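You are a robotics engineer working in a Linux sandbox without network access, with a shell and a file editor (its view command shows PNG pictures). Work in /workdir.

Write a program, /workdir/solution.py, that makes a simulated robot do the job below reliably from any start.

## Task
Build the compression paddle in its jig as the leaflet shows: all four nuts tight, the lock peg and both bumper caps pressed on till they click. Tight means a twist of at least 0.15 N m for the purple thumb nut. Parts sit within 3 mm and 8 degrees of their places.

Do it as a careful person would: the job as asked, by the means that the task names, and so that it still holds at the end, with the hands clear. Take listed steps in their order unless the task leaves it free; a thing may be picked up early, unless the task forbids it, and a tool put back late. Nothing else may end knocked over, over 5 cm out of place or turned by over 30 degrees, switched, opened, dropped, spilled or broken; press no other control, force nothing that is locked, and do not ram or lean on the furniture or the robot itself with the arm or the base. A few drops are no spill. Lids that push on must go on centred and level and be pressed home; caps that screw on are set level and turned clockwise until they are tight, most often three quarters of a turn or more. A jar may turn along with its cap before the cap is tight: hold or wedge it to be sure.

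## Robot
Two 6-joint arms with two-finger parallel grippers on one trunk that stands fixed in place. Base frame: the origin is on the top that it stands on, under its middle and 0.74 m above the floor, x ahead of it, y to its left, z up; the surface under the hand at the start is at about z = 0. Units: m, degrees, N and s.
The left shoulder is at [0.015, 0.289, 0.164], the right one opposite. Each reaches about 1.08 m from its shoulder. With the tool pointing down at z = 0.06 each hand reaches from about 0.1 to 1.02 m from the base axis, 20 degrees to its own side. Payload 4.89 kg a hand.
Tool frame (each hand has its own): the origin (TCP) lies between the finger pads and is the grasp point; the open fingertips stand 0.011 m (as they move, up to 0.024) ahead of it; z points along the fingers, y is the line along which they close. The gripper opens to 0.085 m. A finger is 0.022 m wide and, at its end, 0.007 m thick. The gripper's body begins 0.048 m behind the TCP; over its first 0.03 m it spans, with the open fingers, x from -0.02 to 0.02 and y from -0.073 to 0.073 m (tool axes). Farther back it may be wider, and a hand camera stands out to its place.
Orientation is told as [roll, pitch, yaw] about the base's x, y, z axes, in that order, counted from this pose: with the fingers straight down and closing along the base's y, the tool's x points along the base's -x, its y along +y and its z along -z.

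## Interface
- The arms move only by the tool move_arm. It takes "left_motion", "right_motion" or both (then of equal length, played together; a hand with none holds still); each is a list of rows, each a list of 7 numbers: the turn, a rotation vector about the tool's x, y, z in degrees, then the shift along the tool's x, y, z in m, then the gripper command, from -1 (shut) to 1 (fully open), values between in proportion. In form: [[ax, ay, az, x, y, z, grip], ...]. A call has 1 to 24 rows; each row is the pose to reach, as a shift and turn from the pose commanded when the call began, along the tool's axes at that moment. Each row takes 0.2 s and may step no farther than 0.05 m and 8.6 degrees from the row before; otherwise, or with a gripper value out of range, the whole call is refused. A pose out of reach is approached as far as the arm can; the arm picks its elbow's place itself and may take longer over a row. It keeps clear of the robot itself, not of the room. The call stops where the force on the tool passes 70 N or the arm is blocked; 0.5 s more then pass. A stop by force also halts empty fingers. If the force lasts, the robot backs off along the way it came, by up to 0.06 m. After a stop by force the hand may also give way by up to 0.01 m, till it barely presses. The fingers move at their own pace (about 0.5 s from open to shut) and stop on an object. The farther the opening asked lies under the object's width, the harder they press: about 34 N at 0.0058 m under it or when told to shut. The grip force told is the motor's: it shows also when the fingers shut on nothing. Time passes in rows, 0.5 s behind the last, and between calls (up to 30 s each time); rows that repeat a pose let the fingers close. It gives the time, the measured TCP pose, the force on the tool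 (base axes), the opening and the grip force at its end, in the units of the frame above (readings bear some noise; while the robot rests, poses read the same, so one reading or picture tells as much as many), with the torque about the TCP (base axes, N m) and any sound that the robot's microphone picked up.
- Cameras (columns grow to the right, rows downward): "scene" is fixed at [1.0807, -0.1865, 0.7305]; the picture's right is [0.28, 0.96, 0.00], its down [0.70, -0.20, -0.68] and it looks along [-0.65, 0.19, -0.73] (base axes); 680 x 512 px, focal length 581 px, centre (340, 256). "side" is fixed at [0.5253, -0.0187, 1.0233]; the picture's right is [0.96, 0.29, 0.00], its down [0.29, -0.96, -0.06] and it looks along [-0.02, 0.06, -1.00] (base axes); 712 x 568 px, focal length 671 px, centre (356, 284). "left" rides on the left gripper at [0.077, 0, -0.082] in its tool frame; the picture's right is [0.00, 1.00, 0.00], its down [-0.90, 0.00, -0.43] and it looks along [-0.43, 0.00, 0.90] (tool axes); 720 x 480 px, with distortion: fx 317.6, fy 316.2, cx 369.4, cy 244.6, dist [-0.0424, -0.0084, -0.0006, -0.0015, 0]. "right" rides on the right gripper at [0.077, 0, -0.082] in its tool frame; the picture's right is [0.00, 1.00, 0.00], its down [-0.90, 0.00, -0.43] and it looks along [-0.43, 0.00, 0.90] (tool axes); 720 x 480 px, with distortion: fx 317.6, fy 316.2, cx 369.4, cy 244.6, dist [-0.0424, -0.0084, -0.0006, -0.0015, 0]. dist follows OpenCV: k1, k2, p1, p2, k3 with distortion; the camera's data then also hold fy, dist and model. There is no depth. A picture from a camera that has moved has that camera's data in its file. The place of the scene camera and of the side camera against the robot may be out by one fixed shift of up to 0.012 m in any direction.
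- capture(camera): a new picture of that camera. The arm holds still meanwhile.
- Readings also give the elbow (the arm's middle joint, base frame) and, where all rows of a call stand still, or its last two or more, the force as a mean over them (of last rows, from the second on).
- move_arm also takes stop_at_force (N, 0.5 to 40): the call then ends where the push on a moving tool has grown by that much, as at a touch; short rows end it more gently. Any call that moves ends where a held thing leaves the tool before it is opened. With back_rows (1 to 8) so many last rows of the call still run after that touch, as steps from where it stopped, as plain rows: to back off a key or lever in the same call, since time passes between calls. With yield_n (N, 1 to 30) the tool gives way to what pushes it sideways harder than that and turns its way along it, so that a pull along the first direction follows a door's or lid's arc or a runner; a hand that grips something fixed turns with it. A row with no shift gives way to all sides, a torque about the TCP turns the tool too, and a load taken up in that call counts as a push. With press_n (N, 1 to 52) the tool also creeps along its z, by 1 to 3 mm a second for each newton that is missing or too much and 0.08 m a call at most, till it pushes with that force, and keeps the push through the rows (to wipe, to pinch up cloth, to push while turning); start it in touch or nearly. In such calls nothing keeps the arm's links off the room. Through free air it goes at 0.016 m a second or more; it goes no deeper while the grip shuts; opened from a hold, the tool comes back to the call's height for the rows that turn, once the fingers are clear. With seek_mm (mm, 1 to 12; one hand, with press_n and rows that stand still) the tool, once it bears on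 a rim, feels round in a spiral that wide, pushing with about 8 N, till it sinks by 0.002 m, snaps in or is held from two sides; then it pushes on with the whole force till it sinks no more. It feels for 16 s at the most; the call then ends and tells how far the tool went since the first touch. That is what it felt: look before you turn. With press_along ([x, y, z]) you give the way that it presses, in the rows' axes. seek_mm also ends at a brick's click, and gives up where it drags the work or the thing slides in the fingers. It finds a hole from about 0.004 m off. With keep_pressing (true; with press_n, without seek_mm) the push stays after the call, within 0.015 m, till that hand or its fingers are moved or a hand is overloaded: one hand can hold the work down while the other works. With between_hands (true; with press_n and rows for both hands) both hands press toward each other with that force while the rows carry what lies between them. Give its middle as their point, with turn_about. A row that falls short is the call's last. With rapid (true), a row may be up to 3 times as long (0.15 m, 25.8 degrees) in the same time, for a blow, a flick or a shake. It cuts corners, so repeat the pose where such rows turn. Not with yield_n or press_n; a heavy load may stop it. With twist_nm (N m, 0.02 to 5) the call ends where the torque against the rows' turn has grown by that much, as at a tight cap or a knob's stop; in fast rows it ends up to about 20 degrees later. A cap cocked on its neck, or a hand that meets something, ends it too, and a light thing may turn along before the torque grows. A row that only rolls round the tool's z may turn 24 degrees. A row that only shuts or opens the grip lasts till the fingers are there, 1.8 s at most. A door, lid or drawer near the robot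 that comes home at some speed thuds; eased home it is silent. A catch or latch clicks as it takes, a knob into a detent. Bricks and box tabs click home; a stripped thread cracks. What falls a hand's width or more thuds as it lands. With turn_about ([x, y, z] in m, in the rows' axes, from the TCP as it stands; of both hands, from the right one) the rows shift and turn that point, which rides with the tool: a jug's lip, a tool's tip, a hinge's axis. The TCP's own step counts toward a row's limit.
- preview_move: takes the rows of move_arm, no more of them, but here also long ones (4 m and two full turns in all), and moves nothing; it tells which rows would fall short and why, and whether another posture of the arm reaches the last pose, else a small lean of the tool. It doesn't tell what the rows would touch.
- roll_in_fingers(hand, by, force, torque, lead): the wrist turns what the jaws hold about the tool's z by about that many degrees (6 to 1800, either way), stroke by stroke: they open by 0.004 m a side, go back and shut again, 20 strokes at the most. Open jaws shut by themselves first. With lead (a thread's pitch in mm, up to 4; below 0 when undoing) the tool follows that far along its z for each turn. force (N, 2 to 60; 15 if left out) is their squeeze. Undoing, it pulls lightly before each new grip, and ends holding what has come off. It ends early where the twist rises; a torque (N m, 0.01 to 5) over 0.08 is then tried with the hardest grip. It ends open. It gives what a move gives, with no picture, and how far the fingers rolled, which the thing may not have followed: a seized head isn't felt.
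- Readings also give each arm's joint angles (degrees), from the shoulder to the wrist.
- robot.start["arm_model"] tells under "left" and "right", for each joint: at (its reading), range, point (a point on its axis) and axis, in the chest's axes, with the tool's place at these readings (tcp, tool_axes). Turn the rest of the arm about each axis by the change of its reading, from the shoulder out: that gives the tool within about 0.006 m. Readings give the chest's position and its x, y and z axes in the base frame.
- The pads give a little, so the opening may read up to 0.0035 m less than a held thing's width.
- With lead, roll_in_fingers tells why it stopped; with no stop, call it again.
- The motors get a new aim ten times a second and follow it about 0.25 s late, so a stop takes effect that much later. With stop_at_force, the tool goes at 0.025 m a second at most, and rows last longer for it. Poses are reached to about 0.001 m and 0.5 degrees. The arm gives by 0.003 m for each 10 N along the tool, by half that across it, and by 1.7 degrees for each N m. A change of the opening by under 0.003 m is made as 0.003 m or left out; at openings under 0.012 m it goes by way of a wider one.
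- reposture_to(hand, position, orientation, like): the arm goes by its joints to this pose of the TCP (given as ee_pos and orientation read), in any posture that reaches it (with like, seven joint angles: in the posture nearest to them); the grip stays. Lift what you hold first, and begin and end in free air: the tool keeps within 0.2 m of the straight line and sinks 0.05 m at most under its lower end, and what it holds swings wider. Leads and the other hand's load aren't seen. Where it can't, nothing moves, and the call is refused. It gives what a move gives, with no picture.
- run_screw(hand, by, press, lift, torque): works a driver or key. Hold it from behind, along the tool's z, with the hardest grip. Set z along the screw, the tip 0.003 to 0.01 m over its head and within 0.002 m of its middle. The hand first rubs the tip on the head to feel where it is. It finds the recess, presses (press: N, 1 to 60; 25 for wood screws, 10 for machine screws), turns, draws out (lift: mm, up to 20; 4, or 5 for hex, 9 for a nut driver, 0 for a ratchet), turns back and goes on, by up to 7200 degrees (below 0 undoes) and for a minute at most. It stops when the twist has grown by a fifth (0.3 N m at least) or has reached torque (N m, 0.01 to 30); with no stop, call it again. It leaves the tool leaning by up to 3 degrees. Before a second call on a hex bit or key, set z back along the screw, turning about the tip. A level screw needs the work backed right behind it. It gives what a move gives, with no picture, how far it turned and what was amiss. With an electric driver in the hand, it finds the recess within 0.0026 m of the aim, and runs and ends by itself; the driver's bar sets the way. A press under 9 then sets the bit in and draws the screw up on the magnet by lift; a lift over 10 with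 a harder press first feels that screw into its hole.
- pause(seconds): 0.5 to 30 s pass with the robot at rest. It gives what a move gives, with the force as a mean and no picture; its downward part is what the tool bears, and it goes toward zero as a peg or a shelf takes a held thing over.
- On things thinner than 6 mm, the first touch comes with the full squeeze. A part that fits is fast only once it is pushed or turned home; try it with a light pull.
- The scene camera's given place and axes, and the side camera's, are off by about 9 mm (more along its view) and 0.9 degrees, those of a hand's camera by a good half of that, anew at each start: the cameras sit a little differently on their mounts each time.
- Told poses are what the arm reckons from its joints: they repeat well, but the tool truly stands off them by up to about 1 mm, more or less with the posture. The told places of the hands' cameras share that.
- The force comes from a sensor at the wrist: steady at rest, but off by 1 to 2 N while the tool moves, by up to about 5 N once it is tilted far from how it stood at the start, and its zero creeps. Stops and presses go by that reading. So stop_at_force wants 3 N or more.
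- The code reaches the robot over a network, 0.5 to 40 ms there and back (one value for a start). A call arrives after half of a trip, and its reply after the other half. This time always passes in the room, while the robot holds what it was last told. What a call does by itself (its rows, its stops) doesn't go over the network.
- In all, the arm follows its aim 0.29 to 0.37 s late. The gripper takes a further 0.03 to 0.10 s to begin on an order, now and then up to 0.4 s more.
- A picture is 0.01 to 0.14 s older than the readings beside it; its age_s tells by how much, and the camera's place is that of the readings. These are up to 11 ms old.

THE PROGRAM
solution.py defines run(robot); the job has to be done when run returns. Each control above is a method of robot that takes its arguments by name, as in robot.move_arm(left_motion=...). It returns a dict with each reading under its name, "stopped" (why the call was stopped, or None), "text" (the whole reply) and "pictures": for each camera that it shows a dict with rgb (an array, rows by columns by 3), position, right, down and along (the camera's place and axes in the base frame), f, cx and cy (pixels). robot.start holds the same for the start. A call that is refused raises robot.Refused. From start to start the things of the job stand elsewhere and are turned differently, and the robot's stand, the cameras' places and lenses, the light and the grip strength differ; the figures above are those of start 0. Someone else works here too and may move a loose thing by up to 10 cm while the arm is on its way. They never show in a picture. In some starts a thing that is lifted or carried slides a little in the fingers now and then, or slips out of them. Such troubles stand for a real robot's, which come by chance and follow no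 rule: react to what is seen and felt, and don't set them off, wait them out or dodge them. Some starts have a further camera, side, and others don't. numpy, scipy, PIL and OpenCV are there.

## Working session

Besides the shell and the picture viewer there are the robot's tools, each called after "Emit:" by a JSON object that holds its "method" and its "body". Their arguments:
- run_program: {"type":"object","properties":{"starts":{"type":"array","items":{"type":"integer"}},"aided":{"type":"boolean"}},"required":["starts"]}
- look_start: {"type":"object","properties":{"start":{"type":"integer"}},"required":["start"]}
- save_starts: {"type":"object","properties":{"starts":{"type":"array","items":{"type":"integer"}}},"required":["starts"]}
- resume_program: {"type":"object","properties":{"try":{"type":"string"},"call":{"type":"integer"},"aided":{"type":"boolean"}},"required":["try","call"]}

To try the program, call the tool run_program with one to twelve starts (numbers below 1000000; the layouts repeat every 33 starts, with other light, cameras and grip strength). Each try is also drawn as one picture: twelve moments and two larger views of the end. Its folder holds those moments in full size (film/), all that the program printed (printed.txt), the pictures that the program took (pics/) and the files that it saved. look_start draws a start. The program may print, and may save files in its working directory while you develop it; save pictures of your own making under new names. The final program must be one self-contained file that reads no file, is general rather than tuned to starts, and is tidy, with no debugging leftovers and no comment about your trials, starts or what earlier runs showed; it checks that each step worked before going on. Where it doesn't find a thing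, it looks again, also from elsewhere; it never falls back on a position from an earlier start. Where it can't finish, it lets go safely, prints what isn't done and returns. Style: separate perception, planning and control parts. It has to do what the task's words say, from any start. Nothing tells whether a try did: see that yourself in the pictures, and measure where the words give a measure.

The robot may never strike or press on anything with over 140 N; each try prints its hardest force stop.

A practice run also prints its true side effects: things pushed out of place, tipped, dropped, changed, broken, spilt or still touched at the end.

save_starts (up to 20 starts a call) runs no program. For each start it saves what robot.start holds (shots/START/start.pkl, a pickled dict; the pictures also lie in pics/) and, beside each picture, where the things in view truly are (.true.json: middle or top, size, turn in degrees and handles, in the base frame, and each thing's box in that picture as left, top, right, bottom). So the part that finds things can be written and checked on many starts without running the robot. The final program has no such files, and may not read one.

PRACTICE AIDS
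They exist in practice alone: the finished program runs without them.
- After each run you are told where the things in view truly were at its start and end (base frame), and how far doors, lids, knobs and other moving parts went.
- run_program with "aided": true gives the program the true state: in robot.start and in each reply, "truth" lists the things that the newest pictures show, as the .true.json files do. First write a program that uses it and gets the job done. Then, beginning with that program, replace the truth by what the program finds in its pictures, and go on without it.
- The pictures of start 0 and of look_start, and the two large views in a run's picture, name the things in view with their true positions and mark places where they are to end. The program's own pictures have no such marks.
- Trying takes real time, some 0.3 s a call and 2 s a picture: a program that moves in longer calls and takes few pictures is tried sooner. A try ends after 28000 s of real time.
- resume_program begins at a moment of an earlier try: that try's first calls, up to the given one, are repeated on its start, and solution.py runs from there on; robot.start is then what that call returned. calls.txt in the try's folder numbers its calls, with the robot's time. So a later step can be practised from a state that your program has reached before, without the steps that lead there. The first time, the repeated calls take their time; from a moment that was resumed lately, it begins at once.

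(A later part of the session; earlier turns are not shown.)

```bash
cd /workdir && cat src/0_head.py src/a_geometry.py src/b_shapes.py src/bb_colour.py
```

```text
import cv2
import numpy as np
from scipy import ndimage
from scipy.spatial.transform import Rotation
# ---------------------------------------------------------------------------
# Geometry
# ---------------------------------------------------------------------------
MM = 0.001
X_AXIS, Y_AXIS, UP = np.eye(3)
FINGERS_DOWN = np.diag([-1.0, 1.0, -1.0])


def unit(v):
    v = np.asarray(v, float)
    return v / np.linalg.norm(v, axis=-1, keepdims=True)


def wrap(degrees):
    return (degrees + 180.0) % 360.0 - 180.0


def heading(degrees):
    return np.array([np.cos(np.radians(degrees)), np.sin(np.radians(degrees)), 0.0])


def bearing(v):
    return float(np.degrees(np.arctan2(v[1], v[0])))


def turn(axis, degrees):
    return Rotation.from_rotvec(np.asarray(axis, float) * np.radians(degrees)).as_matrix()


def flat_distance(a, b):
    return float(np.hypot(a[0] - b[0], a[1] - b[1]))


class Pose:
    """A rigid placement: axes R (columns) and origin p."""

    def __init__(self, p=(0, 0, 0), R=None):
        self.p = np.array(p, float)
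        self.R = np.eye(3) if R is None else np.array(R, float)

    @staticmethod
    def level(p, yaw=0.0):
        return Pose(p, turn(UP, yaw))

    def __matmul__(self, other):
        return Pose(self.at(other.p), self.R @ other.R)

    def at(self, points):
        return np.asarray(points, float) @ self.R.T + self.p

    def local(self, points):
        return (np.asarray(points, float) - self.p) @ self.R

    def inverse(self):
        return Pose(-self.p @ self.R, self.R.T)

    def shifted(self, shift):
        return Pose(self.p + shift, self.R)

    def raised(self, height):
        return self.shifted(UP * height)

    def at_height(self, z):
        return Pose([self.p[0], self.p[1], z], self.R)

    def nudged(self, step):
        """Shift by step[:3] and turn by step[3:] (radians) about the origin, in the outer axes."""
        return Pose(self.p + step[:3], Rotation.from_rotvec(step[3:]).as_matrix() @ self.R)

    def angle_to(self, other):
        return float(np.degrees(Rotation.from_matrix(self.R.T @ other.R).magnitude()))

    @property
    def yaw(self):
        return bearing(self.R[:, 0])

    @property
    def tilt(self):
        return float(np.degrees(np.arccos(np.clip(self.R[2, 2], -1, 1))))
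# ---------------------------------------------------------------------------
# Shapes: solids with sampled edges, to be matched against pictures
# ---------------------------------------------------------------------------
class Edges:
    """Points on edges, with the edge's direction, the two faces that meet there, and the way out of face A."""
    FIELDS = ("point", "along", "face_a", "face_b", "out")

    def __init__(self, point, along, face_a, face_b, out):
        self.point = np.atleast_2d(np.asarray(point, float))
        self.along, self.face_a, self.face_b, self.out = (
            np.broadcast_to(v, self.point.shape) for v in (along, face_a, face_b, out))

    @staticmethod
    def join(items):
        return Edges(*(np.concatenate([getattr(e, f) for e in items]) for f in Edges.FIELDS))

    def __getitem__(self, chosen):
        return Edges(*(getattr(self, f)[chosen] for f in Edges.FIELDS))


def spaced(length, spacing):
    count = max(2, int(length / spacing + 0.37))
    return (np.arange(count) + 0.5) / count


def straight_edge(a, b, face_a, face_b, spacing, trim):
    a, b = np.asarray(a, float), np.asarray(b, float)
    length = np.linalg.norm(b - a)
    trim = min(trim, 0.3 * length)
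    s = trim + spaced(length - 2 * trim, spacing) * (length - 2 * trim)
    return Edges(a + np.outer(s, unit(b - a)), unit(b - a), face_a, face_b, face_b)


def round_edge(x, y, z, radius, face_z, spacing, bore=False):
    angle = 2 * np.pi * spaced(2 * np.pi * radius, spacing)
    radial = np.c_[np.cos(angle), np.sin(angle), 0 * angle]
    side = -radial if bore else radial
    return Edges(radial * radius + [x, y, z], np.cross(UP, radial), UP * face_z, side, side)


def slab_span(origin, direction, low, high):
    with np.errstate(divide="ignore", invalid="ignore"):
        a, b = (low - origin) / direction, (high - origin) / direction
    return np.minimum(a, b), np.maximum(a, b)


class Box:
    """Sizes in mm. `edges` is "top" (the top face's outline), "all" or "none"."""

    def __init__(self, x, y, z, edges="all", spacing=2.0, trim=1.0):
        self.low, self.high = (np.array(v, float) * MM for v in zip(sorted(x), sorted(y), sorted(z)))
        self.mode, self.spacing, self.trim = edges, spacing * MM, trim * MM

    def edges(self, eye):
        if self.mode == "none":
            return []
        (x0, y0, z0), (x1, y1, z1) = self.low, self.high
        corners = [(x0, y0), (x1, y0), (x1, y1), (x0, y1)]
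        sides = [-Y_AXIS, X_AXIS, Y_AXIS, -X_AXIS]
        found = []
        for i, (a, b) in enumerate(zip(corners, corners[1:] + corners[:1])):
            found.append(straight_edge((*a, z1), (*b, z1), UP, sides[i], self.spacing, self.trim))
            if self.mode == "all":
                found.append(straight_edge((*a, z0), (*b, z0), sides[i], -UP, self.spacing, self.trim))
                for one, two in ((sides[i], sides[i - 1]), (sides[i - 1], sides[i])):
                    if one @ (eye - (*a, z0)) > 0 >= two @ (eye - (*a, z0)):
                        found.append(straight_edge((*a, z0), (*a, z1), one, two, self.spacing, self.trim))
        return found

    def blocks(self, start, direction, margin):
        near, far = slab_span(start, direction, self.low - margin, self.high + margin)
        return np.maximum(np.nanmax(near, axis=1), 0) < np.minimum(np.nanmin(far, axis=1), 1)


class Cylinder:
    """Upright in its part's frame; sizes in mm. `edges` is "top", "sides", "all" or "none"."""

    def __init__(self, x, y, radius, z, edges="all", spacing=1.0):
        self.centre, self.radius, self.z = np.array([x, y]) * MM, radius * MM, np.array(z) * MM
        self.mode, self.spacing = edges, spacing * MM

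    def edges(self, eye):
        found = []
        if self.mode in ("top", "all"):
            found.append(round_edge(*self.centre, self.z[1], self.radius, 1, self.spacing))
        if self.mode == "all":
            foot = round_edge(*self.centre, self.z[0], self.radius, -1, self.spacing)
            found.append(Edges(foot.point, foot.along, foot.face_b, foot.face_a, -UP))
        offset = eye[:2] - self.centre
        reach = np.linalg.norm(offset)
        if self.mode in ("sides", "all") and reach > 1.5 * self.radius:
            for sign in (-1, 1):
                radial = heading(bearing(offset) + sign * np.degrees(np.arccos(self.radius / reach)))
                base = np.r_[self.centre, 0] + radial * self.radius
                line = straight_edge(base + UP * self.z[0], base + UP * self.z[1], unit(np.r_[offset, 0]), radial,
                                     self.spacing, 0.5 * MM)
                found.append(Edges(line.point, line.along, line.face_a, -line.face_a, radial))
        return found

    def blocks(self, start, direction, margin):
        o, d = start[:, :2] - self.centre, direction[:, :2]
        a = np.maximum((d * d).sum(1), 1e-12)
        b = (o * d).sum(1)
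        square = b * b - a * ((o * o).sum(1) - (self.radius + margin) ** 2)
        root = np.sqrt(np.maximum(square, 0))
        near, far = slab_span(start[:, 2], direction[:, 2], self.z[0] - margin, self.z[1] + margin)
        near, far = np.maximum(near, (-b - root) / a), np.minimum(far, (-b + root) / a)
        return (square > 0) & (np.maximum(near, 0) < np.minimum(far, 1))


class Rim:
    """A circle on an upward face: the mouth of a bore, or the outer edge of a ring. Sizes in mm."""

    def __init__(self, x, y, radius, z, bore=True, spacing=1.0):
        self.circle = round_edge(x * MM, y * MM, z * MM, radius * MM, 1, spacing * MM, bore)

    def edges(self, eye):
        return [self.circle]

    def blocks(self, start, direction, margin):
        return np.zeros(len(start), bool)


class Shape:
    """A part's solids, each with the name of its colour."""

    def __init__(self, *solids):
        self.solids = solids

    def hides(self, points, eye, margin=0.0, skip=None):
        hidden = np.zeros(len(points), bool)
        for _, solid in self.solids:
            if solid is not skip:
                hidden |= solid.blocks(points, eye - points, margin)
        return hidden

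    def visible_edges(self, eye):
        """The edges seen from `eye` (in the part's frame), and the colour on the face A side of each point."""
        found, colours = [], []
        for colour, solid in self.solids:
            items = solid.edges(eye)
            if not items:
                continue
            edges = Edges.join(items)
            sight = unit(eye - edges.point)
            edges = edges[(edges.face_a * sight).sum(1) > 0.08]
            start = edges.point + 0.8 * MM * unit(eye - edges.point)
            edges = edges[~self.hides(start, eye, 0.2 * MM, skip=solid)]
            found.append(edges)
            colours += [colour] * len(edges.point)
        return Edges.join(found), np.array(colours)
# ---------------------------------------------------------------------------
# Perception: colours (after balancing on the table top)
# ---------------------------------------------------------------------------
HUES = {  # middle hue, half width, least saturation
    "orange": (22, 11, 0.50),
    "red": (358, 12, 0.52),
    "yellow": (49, 12, 0.48),
    "teal": (176, 14, 0.42),
    "purple": (312, 36, 0.24),
    "blue": (216, 15, 0.33),
}


def ramp(value, zero, one):
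    return np.clip((value - zero) / (one - zero), 0, 1)


def hue_saturation_value(rgb):
    hsv = cv2.cvtColor(np.ascontiguousarray(rgb, np.float32).reshape(-1, 1, 3), cv2.COLOR_RGB2HSV)
    return np.moveaxis(hsv.reshape(rgb.shape), -1, 0)


def membership(colour, rgb):
    """How much, from 0 to 1, each pixel has the named colour."""
    hue, saturation, value = hue_saturation_value(rgb)
    if colour in HUES:
        middle, width, least = HUES[colour]
        return (ramp(np.abs(wrap(hue - middle)), width + 4, width - 2) * ramp(saturation, least - 0.08, least + 0.06)
                * ramp(value, 12, 24))
    green = ramp((rgb[..., 1] - 0.5 * (rgb[..., 0] + rgb[..., 2])) / (value + 10), 0.05, 0.10)
    if colour == "table":
        return green * ramp(saturation, 0.42, 0.32) * ramp(value, 40, 65)
    neutral = ramp(saturation, 0.34, 0.22) * (1 - green)
    if colour == "plate":
        return neutral * ramp(value, 135, 105)
    return neutral * ramp(value, 50, 80)


def edge_belief(colour, inner, outer):
    """How much the colours on both sides of a step look like the end of a face of this colour."""
    inside, outside = membership(colour, inner), membership(colour, outer)
    fall = (inner - outer) @ LUMA
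    if colour == "plate":
        return inside * ramp(fall, -5, -25)
    if colour in ("grey", "silver"):
        return inside * np.maximum(ramp(fall, -2, 12), 0.4 * ramp(np.abs(fall), 4, 20))
    return inside * np.maximum(1 - outside, 0.35 * ramp(fall, 3, 12))
```

```bash
cd /workdir && cat src/c_view.py src/d_parts.py src/e_fit.py src/h_control.py
```

```text
# ---------------------------------------------------------------------------
# Perception: pictures and edge fitting
# ---------------------------------------------------------------------------
TABLE_RGB = np.array([125.0, 152.0, 138.0])
LUMA = np.array([0.299, 0.587, 0.114])


def nominal_mount():
    down, along = [-0.9026, 0, -0.4305], [-0.4305, 0, 0.9026]
    return Pose([0.077, 0, -0.082], np.c_[Y_AXIS, unit(down), unit(along)])


class Lens:
    """A hand camera's place on its tool and its colour balance; both are refined during the job."""

    def __init__(self):
        self.mount = nominal_mount()
        self.gain = np.ones(3)


class View:
    """One picture of a hand camera, with the pose of the tool and the opening of its fingers."""

    def __init__(self, picture, tool, opening, lens):
        self.raw, self.tool, self.opening, self.lens = picture["rgb"], tool, opening, lens
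        self.focal = np.array([picture["f"], picture.get("fy", picture["f"])])
        self.centre = np.array([picture["cx"], picture["cy"]]) - PIXEL_ORIGIN
        self.dist = np.asarray(picture.get("dist", np.zeros(5)), float)
        self._rgb = None

    @property
    def rgb(self):
        if self._rgb is None:
            self._rgb = (self.raw * self.lens.gain).astype(np.float32)
        return self._rgb

    @property
    def camera(self):
        return self.tool @ self.lens.mount

    def distort(self, x, y):
        k1, k2, p1, p2, k3 = self.dist
        r2 = np.minimum(x * x + y * y, 2.6)
        radial = 1 + r2 * (k1 + r2 * (k2 + r2 * k3))
        return (x * radial + 2 * p1 * x * y + p2 * (r2 + 2 * x * x),
                y * radial + 2 * p2 * x * y + p1 * (r2 + 2 * y * y))

    def project(self, points, camera=None):
        q = (camera or self.camera).local(points)
        depth = np.maximum(q[..., 2], 1e-4)
        return np.stack(self.distort(q[..., 0] / depth, q[..., 1] / depth), -1) * self.focal + self.centre

    def rays(self, pixels):
        aim = (np.asarray(pixels, float) - self.centre) / self.focal
        xy = aim.copy()
        for _ in range(15):
            xy += aim - np.stack(self.distort(xy[..., 0], xy[..., 1]), -1)
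        return np.concatenate([xy, np.ones_like(xy[..., :1])], -1) @ self.camera.R.T

    def on_plane(self, pixels, z):
        eye, rays = self.camera.p, self.rays(pixels)
        return eye + rays * ((z - eye[2]) / rays[..., 2])[..., None]

    def contains(self, pixels, border=3):
        height, width = self.raw.shape[:2]
        return np.all((pixels > border) & (pixels < np.array([width, height]) - 1 - border), -1)

    def sample(self, pixels, image=None):
        image = self.rgb if image is None else image
        where = [pixels[..., 1], pixels[..., 0]]
        if image.ndim == 2:
            return ndimage.map_coordinates(image, where, order=1, mode="nearest")
        return np.stack([ndimage.map_coordinates(image[..., c], where, order=1, mode="nearest") for c in range(3)], -1)

    def behind_fingers(self, points, margin=1.0 * MM):
        return gripper_shape(self.opening).hides(self.tool.local(points), self.lens.mount.p, margin)


def gripper_shape(opening):
    """The fingers and the body in the tool's frame; the tips reach farther ahead as they shut."""
    gap, ahead = opening / MM / 2, fingertip_reach(opening) / MM
    solids = [Box((-38, 38), (-75, 75), (-110, -48), "none")]
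    for side in (-1, 1):
        solids.append(Box((-11, 11), (side * gap, side * (gap + 8)), (ahead - 38, ahead), "none"))
        solids.append(Box((-11, 11), (side * gap, side * (gap + 17)), (ahead - 38, ahead - 14), "none"))
        solids.append(Box((-20, 20), (side * (gap - 2), side * 75), (-50, ahead - 36), "none"))
    return Shape(*(("black", solid) for solid in solids))


def fingertip_reach(opening):
    return float(np.interp(opening, [0.0, 0.02, 0.04, 0.06, 0.085], [0.024, 0.024, 0.0225, 0.0188, 0.011]))


class Matches:
    """Model points (in the part's frame) with the picture's edge found for each."""

    def __init__(self, view, points, pixels, normals, weights, looked_for):
        self.view, self.points, self.pixels, self.normals = view, points, pixels, normals
        self.weights, self.looked_for = weights, looked_for

    def misfit(self, pose, camera=None):
        return ((self.view.project(pose.at(self.points), camera) - self.pixels) * self.normals).sum(1)


def match_edges(view, shape, pose, reach, others=()):
    """Look across each visible edge of the shape, up to `reach` pixels, for the colour step that ends its face."""
    eye = view.camera.p
    edges, colours = shape.visible_edges(pose.local(eye))
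    world = pose.at(edges.point)
    pixels = view.project(world)
    clear = view.contains(pixels, reach + 4) & ~view.behind_fingers(world)
    for other_shape, other_pose in others:
        start = other_pose.local(world + 1.5 * MM * unit(eye - world))
        clear &= ~other_shape.hides(start, other_pose.local(eye), 0.5 * MM)
    edges, colours, pixels = edges[clear], colours[clear], pixels[clear]
    if not len(pixels):
        return Matches(view, np.zeros((0, 3)), np.zeros((0, 2)), np.zeros((0, 2)), np.zeros(0), 0)
    tangent = unit(view.project(pose.at(edges.point + 1e-4 * edges.along)) - pixels + 1e-12)
    normal = np.c_[-tangent[:, 1], tangent[:, 0]]
    outward = view.project(pose.at(edges.point + 1e-4 * edges.out)) - pixels
    normal *= np.where((normal * outward).sum(1) < 0, -1, 1)[:, None]

    step, pad = 0.5, 5
    offsets = np.arange(-int(reach / step) - pad, int(reach / step) + pad + 1) * step
    line = pixels[:, None] + offsets[None, :, None] * normal[:, None]
    profile = sum(view.sample(line + k * tangent[:, None]) for k in (-0.8, 0, 0.8)) / 3
    slope = ndimage.gaussian_filter1d(profile, 1.2, axis=1, order=1, mode="nearest") / step
    luma = slope @ LUMA
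    strength = np.sqrt(luma ** 2 + 0.35 * ((slope - luma[..., None]) ** 2).sum(-1))
    inner, outer = profile[:, 1:-2 * pad + 1], profile[:, 2 * pad - 1:-1]
    belief = np.zeros(inner.shape[:2])
    for colour in set(colours):
        belief[colours == colour] = edge_belief(colour, inner[colours == colour], outer[colours == colour])
    before, here, after = (strength[:, pad + k:strength.shape[1] - pad + k] for k in (-1, 0, 1))
    score = (here >= before) * (here > after) * belief * here / (here + 8.0) * (here > 1.5)
    score *= np.exp(-0.5 * (offsets[pad:-pad] / (0.8 * reach)) ** 2)
    best = score.argmax(1)
    rows = np.arange(len(best))
    a, b, c = before[rows, best], here[rows, best], after[rows, best]
    shift = offsets[pad:-pad][best] + step * 0.5 * (a - c) / np.minimum(a - 2 * b + c, -1e-6)
    found = score[rows, best] > 0.05
    weights = belief[rows, best] * b / (b + 5.0)
    return Matches(view, edges.point[found], (pixels + shift[:, None] * normal)[found], normal[found],
                   weights[found], len(pixels))


def robust_step(residual, jacobian, weights, scale, prior=None):
    """One reweighted Gauss-Newton step; `prior` is (offset, stiffness) per unknown."""
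    w = weights / (1 + (residual / scale) ** 2) ** 2
    normal, pull = jacobian.T @ (jacobian * w[:, None]), jacobian.T @ (w * residual)
    if prior is not None:
        offset, stiffness = prior
        normal, pull = normal + np.diag(stiffness), pull + stiffness * offset
    return -np.linalg.solve(normal + 1e-9 * np.eye(len(pull)), pull)
# ---------------------------------------------------------------------------
# The parts (mm; each stands on z = 0 of its own frame) and the leaflet's plan
# ---------------------------------------------------------------------------
SIDES = (-1, 1)
TABLE_Z, TRAY_Z = 0.0, 4 * MM

JIG = Shape(
    ("plate", Box((-95, 95), (-93, 93), (0, 9), "top", 3.0, 5.0)),
    ("orange", Rim(0, -43, 44.7, 17, bore=False, spacing=3.0)),
    *(("orange", Box((s * 51, s * 69), (-61, -25), (9, 35), "none")) for s in SIDES),
    *(("orange", Box((s * 50, s * 82), (30, 84), (9, 19.5), "none")) for s in SIDES))
BLOCK = Shape(
    ("grey", Box((-75, 75), (-20, 20), (0, 28), "top")),
    *(("grey", Rim(s * 30, 0, 6.45, 28)) for s in SIDES),
    *(("steel", Cylinder(s * 60, 0, 3, (28, 46), "none")) for s in SIDES),
    ("steel", Cylinder(0, 0, 4, (28, 36), "none")))
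CUP = Shape(
    *(("purple", Box((s * 38, s * 70.8), (-10.9, 10.9), (18, 28), spacing=1.2)) for s in SIDES),
    *(("steel", Cylinder(s * 60, 0, 3, (28, 46), "none")) for s in SIDES),
    ("clear", Cylinder(0, 0, 41, (0, 28.5), "none")))
ARM = Shape(
    ("silver", Box((-9.05, 9.05), (-78.9, 78.9), (0, 12), "top", 1.5)),
    ("silver", Rim(0, 64.75, 3.7, 12, spacing=0.7)),
    ("silver", Rim(0, -35.25, 3.7, 12, spacing=0.7)),
    ("steel", Cylinder(0, -68.75, 4, (12, 20), "none")))
NUT = Shape(("purple", Cylinder(0, 0, 12, (0, 14))), ("purple", Rim(0, 0, 3.2, 14, spacing=0.7)))
CAP = Shape(("teal", Cylinder(0, 0, 8.45, (0, 14))))
RED_PIN = Shape(("red", Cylinder(0, 0, 6, (0, 24))))
YELLOW_PIN = Shape(("yellow", Cylinder(0, 0, 6, (0, 24))))
PEG = Shape(("silver", Cylinder(0, 0, 9, (0, 14.5))), ("silver", Cylinder(0, 0, 5, (14.5, 21.5), "sides")),
            ("silver", Cylinder(0, 0, 8, (21.5, 28))), ("silver", Cylinder(0, 0, 6, (28, 30), "none")))
class Fit:
    """A fitted pose, with the share of the looked-for edge points that agree with it."""

    def __init__(self, pose, agreeing, looked_for):
        self.pose, self.agreeing = pose, agreeing
        self.share = agreeing / max(looked_for, 1)


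ON_SURFACE = np.array([20 * MM, 20 * MM, 0.001 * MM, 1e-6, 1e-6, 0.3])


def fit_pose(views, shape, pose, freedom=ON_SURFACE, axes=np.eye(3), reaches=(8, 5, 3, 2), others=(), pivot=None):
    """Refine a pose by its edges. `freedom` tells how far it may shift along and turn about the given axes."""
    start, total = pose, np.zeros(6)
    pivot = pose.p if pivot is None else pivot

    def placed(step):
        R = Rotation.from_rotvec(axes @ step[3:]).as_matrix()
        return Pose(pivot + axes @ step[:3] + R @ (start.p - pivot), R @ start.R)

    def misfit(step):
        return np.concatenate([m.misfit(placed(step)) for m in matches])

    for reach in reaches:
        matches = [match_edges(view, shape, placed(total), reach, others) for view in views]
        weights = np.concatenate([m.weights for m in matches])
        if len(weights) < 8:
            return Fit(start, 0, 1)
        residual = misfit(total)
        jacobian = np.stack([(misfit(total + 1e-6 * e) - residual) / 1e-6 for e in np.eye(6)], 1)
        step = np.zeros(6)
        for scale in np.geomspace(reach, max(0.7, reach / 3), 6):
            step += robust_step(residual + jacobian @ step, jacobian, weights, scale, (total + step, freedom ** -2))
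        total += step
    agreeing = int(((np.abs(misfit(total)) < 1.0) & (weights > 0.15)).sum())
    return Fit(placed(total), agreeing, sum(m.looked_for for m in matches))
# ---------------------------------------------------------------------------
# Control: one hand
# ---------------------------------------------------------------------------
FULL_OPENING = 0.085
ROW_SHIFT, ROW_TURN, ROWS_PER_CALL = 0.04, 8.0, 20


def fingers_down(position, yaw):
    return Pose(position, turn(UP, yaw) @ FINGERS_DOWN)


class Hand:
    def __init__(self, robot, side):
        self.robot, self.side = robot, side
        self.lens = Lens()
        self.read(robot.start)
        self.aim = self.pose
        self.grip = self.opening if self.squeeze < 5 else 0.0

    def read(self, reply):
        def told(name):
            return np.array(reply[f"{self.side}_{name}"], float)
        axes = Rotation.from_euler("xyz", told("orientation"), degrees=True).as_matrix() @ FINGERS_DOWN
        self.pose = Pose(told("ee_pos"), axes)
        self.force, self.moment, self.joints = told("force"), told("moment"), told("joint angles")
        self.opening, self.squeeze = float(told("grip_width")), float(told("grip_force"))
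        self.reply = reply
        return reply

    def play(self, poses, **options):
        """Run through poses given in the tool's present axes."""
        command = float(np.clip(2 * self.grip / FULL_OPENING - 1, -1, 1))
        rows = [[*Rotation.from_matrix(q.R).as_rotvec(degrees=True).tolist(), *q.p.tolist(), command] for q in poses]
        reply = self.read(self.robot.move_arm(**{self.side + "_motion": rows}, **options))
        self.aim = self.aim @ poses[-1]
        if reply["stopped"] or "press_n" in options:
            self.aim = self.pose
        elif np.linalg.norm(poses[-1].p) > 0.02:
            self.aim = self.aim.nudged(0.4 * np.r_[self.pose.p - self.aim.p, Rotation.from_matrix(self.pose.R @ self.aim.R.T).as_rotvec()])
        return reply

    def line(self, goal, pace=ROW_SHIFT, rest=1, **options):
        step = self.aim.inverse() @ goal
        rv = Rotation.from_matrix(step.R).as_rotvec()
        count = max(1, int(np.ceil(max(np.linalg.norm(step.p) / pace, np.degrees(np.linalg.norm(rv)) / ROW_TURN))))
        poses = [Pose().nudged(np.r_[step.p, rv] * i / count) for i in range(1, count + 1)]
        if count > ROWS_PER_CALL:
            reply = self.play(poses[:ROWS_PER_CALL], **options)
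            return reply if reply["stopped"] else self.line(goal, pace, rest, **options)
        return self.play(poses + poses[-1:] * rest, **options)

        self.grip = opening
        return self.play([Pose()])

    def look(self):
        self.shot = self.robot.capture(camera=self.side)
        return View(self.shot["pictures"][self.side], self.pose, self.opening, self.lens)
```

```bash
cd /workdir && cat dev/xlib.py dev/e6.py dev/lib.py dev/x.sh dev/tab.py dev/mont.py; ls runs/009_start0; cat runs/009_start0/printed.txt | cut -c1-260
```

```text
import pickle
PIXEL_ORIGIN=0.0
np.set_printoptions(precision=2,suppress=True,linewidth=200)
def rep(h,tag):
    r=h.reply
    extra=[l for l in r['text'].split('\n') if not any(l.startswith(k) for k in ('clock','left_','right_','chest','left joints','right joints'))]
    print(f"{tag}: t={r['clock']} p={h.pose.p*1000} F={h.force} M={h.moment} w={h.opening*1000:.1f} g={h.squeeze} ",' '.join(extra)[:260].replace('the force on the tool changed by as much as was asked; the commanded pose now lies on the row\'s line, as far along as the tool got','TOUCH'))
def snap(h,name):
    v=h.look(); pickle.dump((h.shot['pictures'][h.side],h.pose.p,h.pose.R,h.opening),open(name+'.pkl','wb')); cv2.imwrite(name+'.png',v.raw[...,::-1]); return v
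def exact(h,goal,tag=None):
    h.line(goal)
def tru(h,name,near):
    t=min([t for t in h.shot['truth'] if name in t['name']],key=lambda t:flat_distance(t['centre'],near)); return {k:t[k] for k in t if k not in('name','size')}
def tipz(z,w): return z+fingertip_reach(w)

def calib0(L,R):
    D=pickle.load(open('/workdir/dev/dims.pkl','rb'))
    for h,k in ((L,'L'),(R,'R')):
        _,mp,mR,g,_,_=D[k,False]; h.lens.mount=Pose(mp,mR); h.lens.gain=g
def true_pose(h,name,near,z=None):
    T=[t for t in h.shot['truth']['things'] if name in t['name']] if isinstance(h.shot['truth'],dict) else [t for t in h.shot['truth'] if name in t['name']]
    t=min(T,key=lambda t:flat_distance(t['centre'],near))
    return Pose.level((*t['centre'][:2],t['foot_top_z'][0] if z is None else z),t['yaw'])
def see(h,name,shape,near,tag,z=None,others=()):
    v=snap(h,tag); P=true_pose(h,name,near,z); f=fit_pose([v],shape,P,others=others)
    print(tag,'fit',f.pose.p*1000,round(f.pose.yaw,2),'truth',P.p*1000,round(P.yaw),'share %.2f'%f.share,f.agreeing); return f.pose
def run(robot):
    L=Hand(robot,'left'); R=Hand(robot,'right'); calib0(L,R)
    J=Pose.level((.3866,-.0486,0),55.7)
    # peg
    L.set_grip(0.036)
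    p=np.array([.2107,.2193,.004]); a=heading(-10.5); yaw=-10.5+180-360
    L.line(fingers_down((0.3,0.15,0.12),-100)); L.line(fingers_down((*(p+a*0.0)[:2],0.07),yaw)); rep(L,'over peg'); print(L.joints); snap(L,'peg_lying')
    side=np.cross(UP,a)
    Rt=turn(side,30)@fingers_down(p,yaw).R
    print('tool z',Rt[:,2],'tool x',Rt[:,0])
    bottom=p-a*0.015+UP*0.009
    tip=p-a*0.015+a*0.012+UP*0.007
    G=Pose(tip-Rt[:,2]*0.024,Rt)
    L.line(G.raised(0.03)); print(L.joints); snap(L,'peg_tilt'); L.line(G,pace=0.005,stop_at_force=5); rep(L,'peg down')
    L.set_grip(0); rep(L,'peg grip')
    P=Pose(bottom,np.c_[side,np.cross(a,side),a]); held=L.pose.inverse()@P
    L.line(G.raised(0.1)); snap(L,'peg_held_tilt')
    spot=np.array([0.2,0.13,0.004])
    # upright with the tool pointing toward the arm's base
    best=None
    for y in range(0,360,5):
        T=Pose.level(spot,y)@held.inverse(); sc=T.R[:,2]@heading(150)
        if best is None or sc>best[0]: best=(sc,T)
    T=best[1]; print('tool z',T.R[:,2],'tool x',T.R[:,0],T.p)
    L.line(T.raised(0.08)); print(L.joints); rep(L,'upright'); L.line(T.raised(0.006)); snap(L,'peg_up'); robot.capture(camera='scene')
    L.line(T.raised(-0.003),pace=0.002,stop_at_force=4); rep(L,'peg stand'); print(T.p*1000)
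    L.set_grip(0.034); L.line(L.aim.raised(0.06)); snap(L,'peg_stood'); print(tru(L,'peg',spot))
    yaw=-34.3-90
    L.line(fingers_down((*spot[:2],0.12),yaw)); L.line(fingers_down((*spot[:2],0.065),yaw)); snap(L,'peg_stand_hover')
    z=tipz(0.004+0.005,0.018)
    L.line(fingers_down((*spot[:2],z),yaw+90),pace=0.005,stop_at_force=5); L.set_grip(0); rep(L,'centre'); L.set_grip(0.036)
    L.line(fingers_down((*spot[:2],z),yaw)); L.set_grip(0); rep(L,'peg grip'); zc=L.pose.p[2]-0.004
    L.line(fingers_down((*spot[:2],0.12),yaw)); snap(L,'peg_held')
    T=J.at((0,.057,.038)); yaw=J.yaw-180
    L.line(fingers_down((*T[:2],0.12),yaw)); L.line(fingers_down((*T[:2],T[2]+zc+0.025),yaw)); B=see(L,'block',BLOCK,T,'peg_over',.010); T=B.at((0,0,.028))
    L.line(fingers_down((*T[:2],T[2]+zc+0.011),yaw))
    L.line(fingers_down((*T[:2],T[2]+zc-0.003),yaw),pace=0.002,stop_at_force=5); rep(L,'peg set'); print('gap',(L.pose.p[2]-zc-T[2])*1000)
    for f in (10,20,30,40):
        L.play([Pose()]*8,press_n=f); rep(L,f'press {f}'); snap(L,f'peg_press{f}'); print('gap',(L.pose.p[2]-zc-T[2])*1000,tru(L,'peg',T))
        if 'click' in L.reply['text']: break
    L.set_grip(0.034); rep(L,'open'); L.line(fingers_down((*T[:2],0.12),yaw)); snap(L,'peg_done'); print(tru(L,'peg',T))
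    L.line(fingers_down((0.45,0.4,0.3),0))
    # yellow pin
    p=(.68,-.129); yaw=45
    R.set_grip(0.03); R.line(fingers_down((*p,0.065),yaw)); P=see(R,'yellow',YELLOW_PIN,p,'pin_hover',.004); p=P.p[:2]
    R.line(fingers_down((*p,0.06),yaw)); R.line(fingers_down((*p,tipz(0.004+0.015,0.012)),yaw),pace=0.005,stop_at_force=5); R.set_grip(0); rep(R,'pin grip'); zc=R.pose.p[2]-0.004
    R.line(fingers_down((*p,0.13),yaw)); snap(R,'pin_held')
    T=J.at((0.03,.057,.038)); yaw=J.yaw
    R.line(fingers_down((*T[:2],0.13),yaw)); R.line(fingers_down((*T[:2],T[2]+zc+0.025),yaw)); B=see(R,'block',BLOCK,T,'pin_over',.010); T=B.at((-0.03,0,.028))
    R.line(fingers_down((*T[:2],T[2]+zc+0.003),yaw))
    R.line(fingers_down((*T[:2],T[2]+zc-0.016),yaw),pace=0.002,stop_at_force=5); rep(R,'pin set'); print('gap',(R.pose.p[2]-zc-T[2])*1000)
    R.set_grip(0.024); R.line(fingers_down((*T[:2],0.12),yaw)); snap(R,'pin_done'); print(tru(R,'yellow',T))
    # cap
    p=(.741,-.227); yaw=45
    R.set_grip(0.034); R.line(fingers_down((*p,0.12),yaw)); R.line(fingers_down((*p,0.06),yaw)); P=see(R,'cap',CAP,p,'cap_hover',0); p=P.p[:2]
    R.line(fingers_down((*p,0.05),yaw)); R.line(fingers_down((*p,tipz(0.003,0.017)),yaw),pace=0.005,stop_at_force=5); R.set_grip(0); rep(R,'cap grip'); zc=R.pose.p[2]
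    R.line(fingers_down((*p,0.13),yaw)); snap(R,'cap_held')
    T=J.at((0.06,-.0765,.05)); yaw=J.yaw-90
    R.line(fingers_down((*T[:2],0.13),yaw)); R.line(fingers_down((*T[:2],T[2]+zc+0.03),yaw)); B=see(R,'side arm',ARM,T,'cap_over',.038); T=B.at((0,-.06875,.012))
    R.line(fingers_down((*T[:2],T[2]+zc+0.011),yaw))
    R.line(fingers_down((*T[:2],T[2]+zc-0.003),yaw),pace=0.002,stop_at_force=5); rep(R,'cap set'); print('gap',(R.pose.p[2]-zc-T[2])*1000)
    for f in (10,20,30,40):
        R.play([Pose()]*8,press_n=f); rep(R,f'press {f}'); snap(R,f'cap_press{f}'); print('gap',(R.pose.p[2]-zc-T[2])*1000,tru(R,'cap',T))
        if 'click' in R.reply['text']: break
    R.set_grip(0.03); rep(R,'open'); R.line(fingers_down((*T[:2],0.12),yaw)); snap(R,'cap_done'); print(tru(R,'cap',T))
import glob,pickle,sys
PIXEL_ORIGIN=0.0
for f in sorted(glob.glob('/workdir/src/*.py')):
    exec(compile(open(f).read(),f,'exec'))
sys.path.insert(0,'/workdir/dev')
from mont import mont
np.set_printoptions(precision=2,suppress=True,linewidth=200)
def cam_tool(pic):
    R=np.c_[pic['right'],pic['down'],pic['along']]; U,_,V=np.linalg.svd(R)
    return Pose(pic['position'],U@V)@nominal_mount().inverse()
def draw(view,items,box=None,k=4,gain=1.2,ms=None,pad=15):
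    pts=[]
    for shape,pose in items:
        e,_=shape.visible_edges(pose.local(view.camera.p)); pts.append(view.project(pose.at(e.point)))
    pts=np.concatenate(pts)
    H,W=view.raw.shape[:2]
    if box is None:
        lo=np.clip(pts.min(0)-pad,0,[W-9,H-9]).astype(int); hi=np.clip(pts.max(0)+pad,lo+8,[W,H]).astype(int)
    else: lo,hi=np.array(box[:2]),np.array(box[2:])
    if k>20: k=k/max(hi-lo)
    im=np.clip(view.rgb[lo[1]:hi[1],lo[0]:hi[0],::-1]*gain,0,255).astype(np.uint8)
    im=cv2.resize(im,None,fx=k,fy=k,interpolation=cv2.INTER_CUBIC)
    for p in pts: cv2.circle(im,tuple(np.round(((p-lo+0.5)*k-0.5)*16).astype(int).tolist()),14,(0,255,0),-1,cv2.LINE_AA,4)
    if ms is not None:
        for p in ms.pixels: cv2.circle(im,tuple(np.round(((p-lo+0.5)*k-0.5)*16).astype(int).tolist()),14,(0,0,255),-1,cv2.LINE_AA,4)
    return im
#!/bin/bash
cat /workdir/src/*.py /workdir/dev/xlib.py "$1" > /workdir/solution.py; python3 -c "compile(open('/workdir/solution.py').read(),'s','exec')"
import json,glob,os,collections,numpy as np
def truth(s):
    T={}
    out=[]
    for f in glob.glob(f'/workdir/shots/{s}/pics/*.true.json'):
        for t in json.load(open(f))['things']:
            k=(t['name'],tuple(t['centre']))
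            T[k]=t
    return list(T.values())
if __name__=='__main__':
    S=sorted(int(x) for x in os.listdir('/workdir/shots'))
    by=collections.defaultdict(list)
    for s in S:
        for t in truth(s): by[t['name']].append((s,t))
    for n,l in by.items():
        c=np.array([t['centre'] for s,t in l])
        print(n,len(l),'x',c[:,0].min(),c[:,0].max(),'y',c[:,1].min(),c[:,1].max(),'z',sorted(set(c[:,2])),set(tuple(t['size']) for s,t in l))
        print('   yaw',[int(t['yaw']) for s,t in l][:40])
        print('   tilt',[(s,t['tilt']) for s,t in l if t['tilt']>0])
    print([s for s in S if os.path.exists(f'/workdir/shots/{s}/pics/000_side.png')])
import sys,cv2,numpy as np
def mont(files,cols,out,scale=1.0):
    ims=[cv2.imread(f) if isinstance(f,str) else f for f in files]
    ims=[cv2.resize(i,None,fx=scale,fy=scale,interpolation=cv2.INTER_AREA if scale<1 else cv2.INTER_CUBIC) for i in ims]
    h=max(i.shape[0] for i in ims);w=max(i.shape[1] for i in ims)
    rows=(len(ims)+cols-1)//cols
    M=np.zeros((rows*h,cols*w,3),np.uint8)
    for k,i in enumerate(ims):
        M[k//cols*h:k//cols*h+i.shape[0],k%cols*w:k%cols*w+i.shape[1]]=i
    cv2.imwrite(out,M)
if __name__=='__main__':
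    mont(sys.argv[4:],int(sys.argv[2]),sys.argv[1],float(sys.argv[3]))
calls.txt
cap_done.pkl
cap_done.png
cap_held.pkl
cap_held.png
cap_hover.pkl
cap_hover.png
cap_over.pkl
cap_over.png
cap_press10.pkl
cap_press10.png
cap_press20.pkl
cap_press20.png
cap_press30.pkl
cap_press30.png
cap_press40.pkl
cap_press40.png
film
film.png
peg_done.pkl
peg_done.png
peg_held.pkl
peg_held.png
peg_held_tilt.pkl
peg_held_tilt.png
peg_lying.pkl
peg_lying.png
peg_over.pkl
peg_over.png
peg_press10.pkl
peg_press10.png
peg_press20.pkl
peg_press20.png
peg_press30.pkl
peg_press30.png
peg_press40.pkl
peg_press40.png
peg_stand_hover.pkl
peg_stand_hover.png
peg_stood.pkl
peg_stood.png
peg_tilt.pkl
peg_tilt.png
peg_up.pkl
peg_up.png
pics
pin_done.pkl
pin_done.png
pin_held.pkl
pin_held.png
pin_hover.pkl
pin_hover.png
pin_over.pkl
pin_over.png
printed.txt
solution.py
over peg: t=379.2 p=[211.1 219.1  70.2] F=[-0.4  0.   0. ] M=[ 0.02 -0.06  0.  ] w=36.4 g=0.0  
[  20.4  -30.1    0.   154.2  124.1   89.6 -170.3]
tool z [-0.49  0.09 -0.87] tool x [ 0.85 -0.16 -0.5 ]
[  17.1   -5.6    0.   138.4  102.9   86.9 -174.4]
peg down: t=383.1 p=[219.4 217.1  32.1] F=[-0.8 -0.4 -0.6] M=[ 0.09  0.02 -0.04] w=36.4 g=0.0  
peg grip: t=384.1 p=[219.5 217.   32.3] F=[-0.7 -0.6  0.2] M=[ 0.09  0.02 -0.05] w=18.0 g=33.8  
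tool z [-0.75  0.43 -0.5 ] tool x [-0.43  0.25  0.87] [0.22 0.12 0.03]
[ 35.3  21.    0.  107.5  68.7  85.4   2.7]
upright: t=391.1 p=[216.7 120.7 108.7] F=[-0.6 -0.8 -2.6] M=[ 0.21  0.3  -0.18] w=18.0 g=33.7  
peg stand: t=394.0 p=[217.2 120.8  28.5] F=[-0.3 -0.9 -1.2] M=[ 0.21  0.28 -0.15] w=18.0 g=34.1  stopped in row 6 (left hand): TOUCH
[217.04 120.92  28.07]
{'centre': [0.202, 0.13, 0.019], 'yaw': -16.0, 'tilt': 0, 'foot_top_z': [0.004, 0.034]}
centre: t=405.3 p=[200.4 130.   33.1] F=[-1.3  0.2 -0.2] M=[-0.01 -0.18  0.  ] w=18.0 g=33.7  
peg grip: t=410.7 p=[200.3 130.1  32.7] F=[-0.8  0.2 -0.7] M=[ 0.   -0.11  0.01] w=17.7 g=33.7  
peg_over fit [339.74 -16.84  10.  ] -124.2 truth [340. -17.  10.] -124 share 0.70 125
peg set: t=417.7 p=[339.8 -17.2  73.2] F=[-0.3 -0.6  0.1] M=[ 0.01 -0.11  0.01] w=17.7 g=33.9  stopped in row 5 (left hand): TOUCH
gap 6.500000990389242
press 10: t=419.9 p=[339.9 -17.4  72.7] F=[-2.   1.4  7.8] M=[ 0.06 -0.04  0.01] w=17.7 g=34.1  
gap 6.000000990389241 {'centre': [0.34, -0.017, 0.059], 'yaw': -17.0, 'tilt': 1, 'foot_top_z': [0.044, 0.074]}
press 20: t=422.1 p=[339.6 -17.5  68.7] F=[-4.9  3.6 17.3] M=[ 0.09  0.   -0.02] w=17.7 g=33.5  
gap 2.0000009903892377 {'centre': [0.34, -0.018, 0.057], 'yaw': -14.0, 'tilt': 3, 'foot_top_z': [0.042, 0.073]}
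press 30: t=424.4 p=[339.9 -17.3  62.1] F=[-8.3  3.8 29.8] M=[0.16 0.06 0.03] w=17.7 g=33.6  
gap -4.599999009610757 {'centre': [0.34, -0.018, 0.057], 'yaw': -12.0, 'tilt': 4, 'foot_top_z': [0.041, 0.072]}
press 40: t=426.6 p=[340.  -17.3  62.1] F=[-10.4   5.7  40.1] M=[0.22 0.12 0.04] w=17.7 g=33.6  
gap -4.599999009610757 {'centre': [0.34, -0.018, 0.057], 'yaw': -12.0, 'tilt': 4, 'foot_top_z': [0.041, 0.072]}
open: t=428.5 p=[339.9 -17.3  62.3] F=[-0.8  0.1 -0.1] M=[ 0.   -0.11  0.03] w=34.0 g=0.1  
{'centre': [0.34, -0.018, 0.057], 'yaw': -12.0, 'tilt': 4, 'foot_top_z': [0.041, 0.073]}
pin_hover fit [ 679.06 -129.97    4.  ] 143.0 truth [ 680. -129.    4.] 143 share 0.82 82
pin grip: t=441.3 p=[ 679.5 -130.    43.2] F=[-0.3 -0.4  0.7] M=[ 0.06 -0.04  0.02] w=12.1 g=34.0  
pin_over fit [340.36 -16.93  10.  ] -124.4 truth [340. -17.  10.] -124 share 0.92 198
pin set: t=449.8 p=[357.5   7.2  66.1] F=[-0.4  0.3  0.6] M=[-0.02 -0.06  0.04] w=12.1 g=34.3  stopped in row 9 (right hand): TOUCH
gap -11.099992674636086
{'centre': [0.357, 0.008, 0.039], 'yaw': 154.0, 'tilt': 0, 'foot_top_z': [0.027, 0.051]}
cap_hover fit [ 740.67 -227.77   -0.  ] -81.0 truth [ 741. -227.    0.] -81 share 0.81 81
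cap grip: t=461.3 p=[ 741.  -228.    26.7] F=[-0.2 -0.2  0.9] M=[ 0.04 -0.02  0.04] w=14.8 g=33.6  
cap_over fit [427.04  -2.8   38.  ] 55.8 truth [428.  -3.  38.] 56 share 0.95 188
cap set: t=469.1 p=[484.  -41.   82.2] F=[-0.8  0.9 -0.4] M=[-0.04 -0.03  0.02] w=16.8 g=33.8  stopped in row 5 (right hand): TOUCH
gap 5.500000286063914
press 10: t=471.3 p=[484.6 -40.7  76.2] F=[-0.3  0.3  9. ] M=[ 0.1  -0.1   0.02] w=16.8 g=33.7  
gap -0.4999997139360779 {'centre': [0.485, -0.041, 0.057], 'yaw': -160.0, 'tilt': 0, 'foot_top_z': [0.049, 0.064]}
press 20: t=473.6 p=[485.5 -40.1  72.9] F=[-1.2  1.4 19.9] M=[ 0.13 -0.02  0.01] w=16.8 g=33.9  heard: snap
gap -3.7999997139360753 {'centre': [0.486, -0.04, 0.054], 'yaw': -159.0, 'tilt': 3, 'foot_top_z': [0.046, 0.061]}
press 30: t=475.8 p=[486.6 -40.9  69.6] F=[-0.3 -3.3 29.6] M=[-0.02  0.01  0.04] w=16.3 g=33.7  
gap -7.099999713936087 {'centre': [0.487, -0.041, 0.052], 'yaw': -157.0, 'tilt': 6, 'foot_top_z': [0.044, 0.06]}
press 40: t=478.0 p=[486.3 -41.   68.4] F=[-3.6 -5.9 40.4] M=[0.08 0.32 0.36] w=17.2 g=34.4  
gap -8.29999971393608 {'centre': [0.487, -0.041, 0.053], 'yaw': -156.0, 'tilt': 5, 'foot_top_z': [0.045, 0.061]}
open: t=479.9 p=[486.3 -41.5  69.1] F=[-0.3 -0.7  0.1] M=[ 0.12 -0.04  0.01] w=29.6 g=0.1  
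{'centre': [0.484, -0.041, 0.057], 'yaw': -156.0, 'tilt': 0, 'foot_top_z': [0.05, 0.064]}
```

```bash
cd /workdir && python3 dev/mont.py dev/m.png 3 0.8 runs/009_start0/peg_lying.png runs/009_start0/peg_held_tilt.png runs/009_start0/peg_stood.png runs/009_start0/peg_held.png runs/009_start0/peg_over.png runs/009_start0/peg_press10.png runs/009_start0/peg_press20.png runs/009_start0/peg_press40.png runs/009_start0/peg_done.png
```

```text
(no output)
```

View /workdir/dev/m.png

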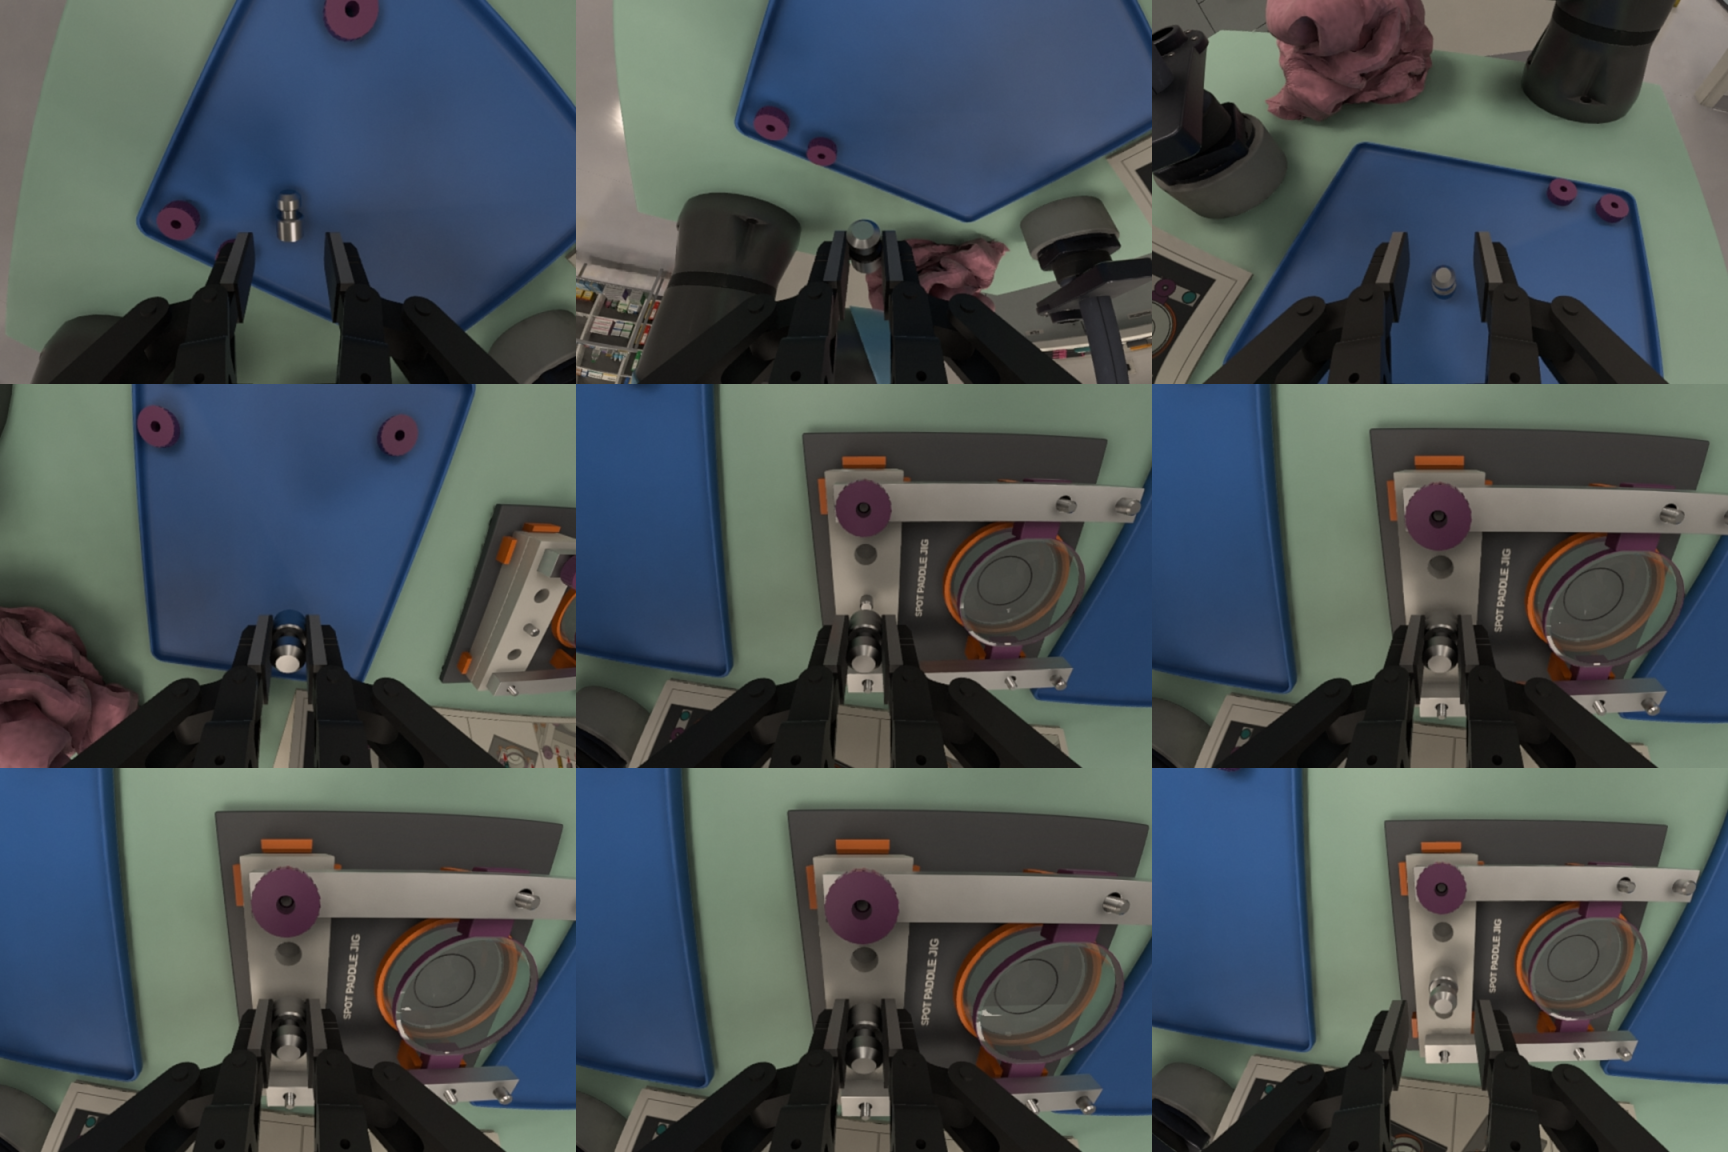

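```bash
cd /workdir && sed -n '188,262p' runs/009_start0/calls.txt | cut -c1-170; python3 - <<'E'
import cv2
ims=[cv2.imread(f'/workdir/runs/009_start0/{n}.png')[250:420,290:440] for n in ['peg_held','peg_over','peg_press10','peg_press20','peg_press40','peg_done']]
import numpy as np
ims=[cv2.resize(np.clip(i*1.6,0,255).astype('uint8'),None,fx=3.6,fy=3.6,interpolation=cv2.INTER_CUBIC) for i in ims]
cv2.imwrite('/workdir/dev/m.png',np.vstack([np.hstack(ims[:3]),np.hstack(ims[3:])]))
E
```

```text
188 371.5 s capture
189 372.6 s move_arm
190 372.6 s capture
191 373.4 s move_arm
192 376.0 s move_arm
193 379.2 s move_arm
194 379.2 s capture
195 380.9 s move_arm
196 380.9 s capture
197 383.1 s move_arm
198 384.1 s move_arm
199 385.5 s move_arm
200 385.5 s capture
201 390.1 s move_arm
202 391.1 s move_arm
203 392.4 s move_arm
204 392.4 s capture
205 392.4 s capture
206 394.0 s move_arm
207 395.0 s move_arm
208 396.2 s move_arm
209 396.2 s capture
210 399.9 s move_arm
211 401.1 s move_arm
212 401.1 s capture
213 404.3 s move_arm
214 405.3 s move_arm
215 406.3 s move_arm
216 409.5 s move_arm
217 410.7 s move_arm
218 412.1 s move_arm
219 412.1 s capture
220 414.1 s move_arm
221 415.2 s move_arm
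222 415.2 s capture
223 416.2 s move_arm
224 417.7 s move_arm
225 419.9 s move_arm
226 419.9 s capture
227 422.1 s move_arm
228 422.1 s capture
229 424.4 s move_arm
230 424.4 s capture
231 426.6 s move_arm
232 426.6 s capture
233 428.5 s move_arm
234 429.7 s move_arm
235 429.7 s capture
236 433.7 s move_arm
237 434.5 s move_arm
238 437.5 s move_arm
239 437.5 s capture
240 438.5 s move_arm
241 440.1 s move_arm
242 441.3 s move_arm
243 442.7 s move_arm
244 442.7 s capture
245 445.4 s move_arm
246 446.4 s move_arm
247 446.4 s capture
248 447.4 s move_arm
249 449.8 s move_arm
250 450.8 s move_arm
251 452.0 s move_arm
252 452.0 s capture
253 453.1 s move_arm
254 456.3 s move_arm
255 457.5 s move_arm
256 457.5 s capture
257 458.5 s move_arm
258 460.3 s move_arm
259 461.3 s move_arm
260 462.7 s move_arm
261 462.7 s capture
262 465.6 s move_arm
```

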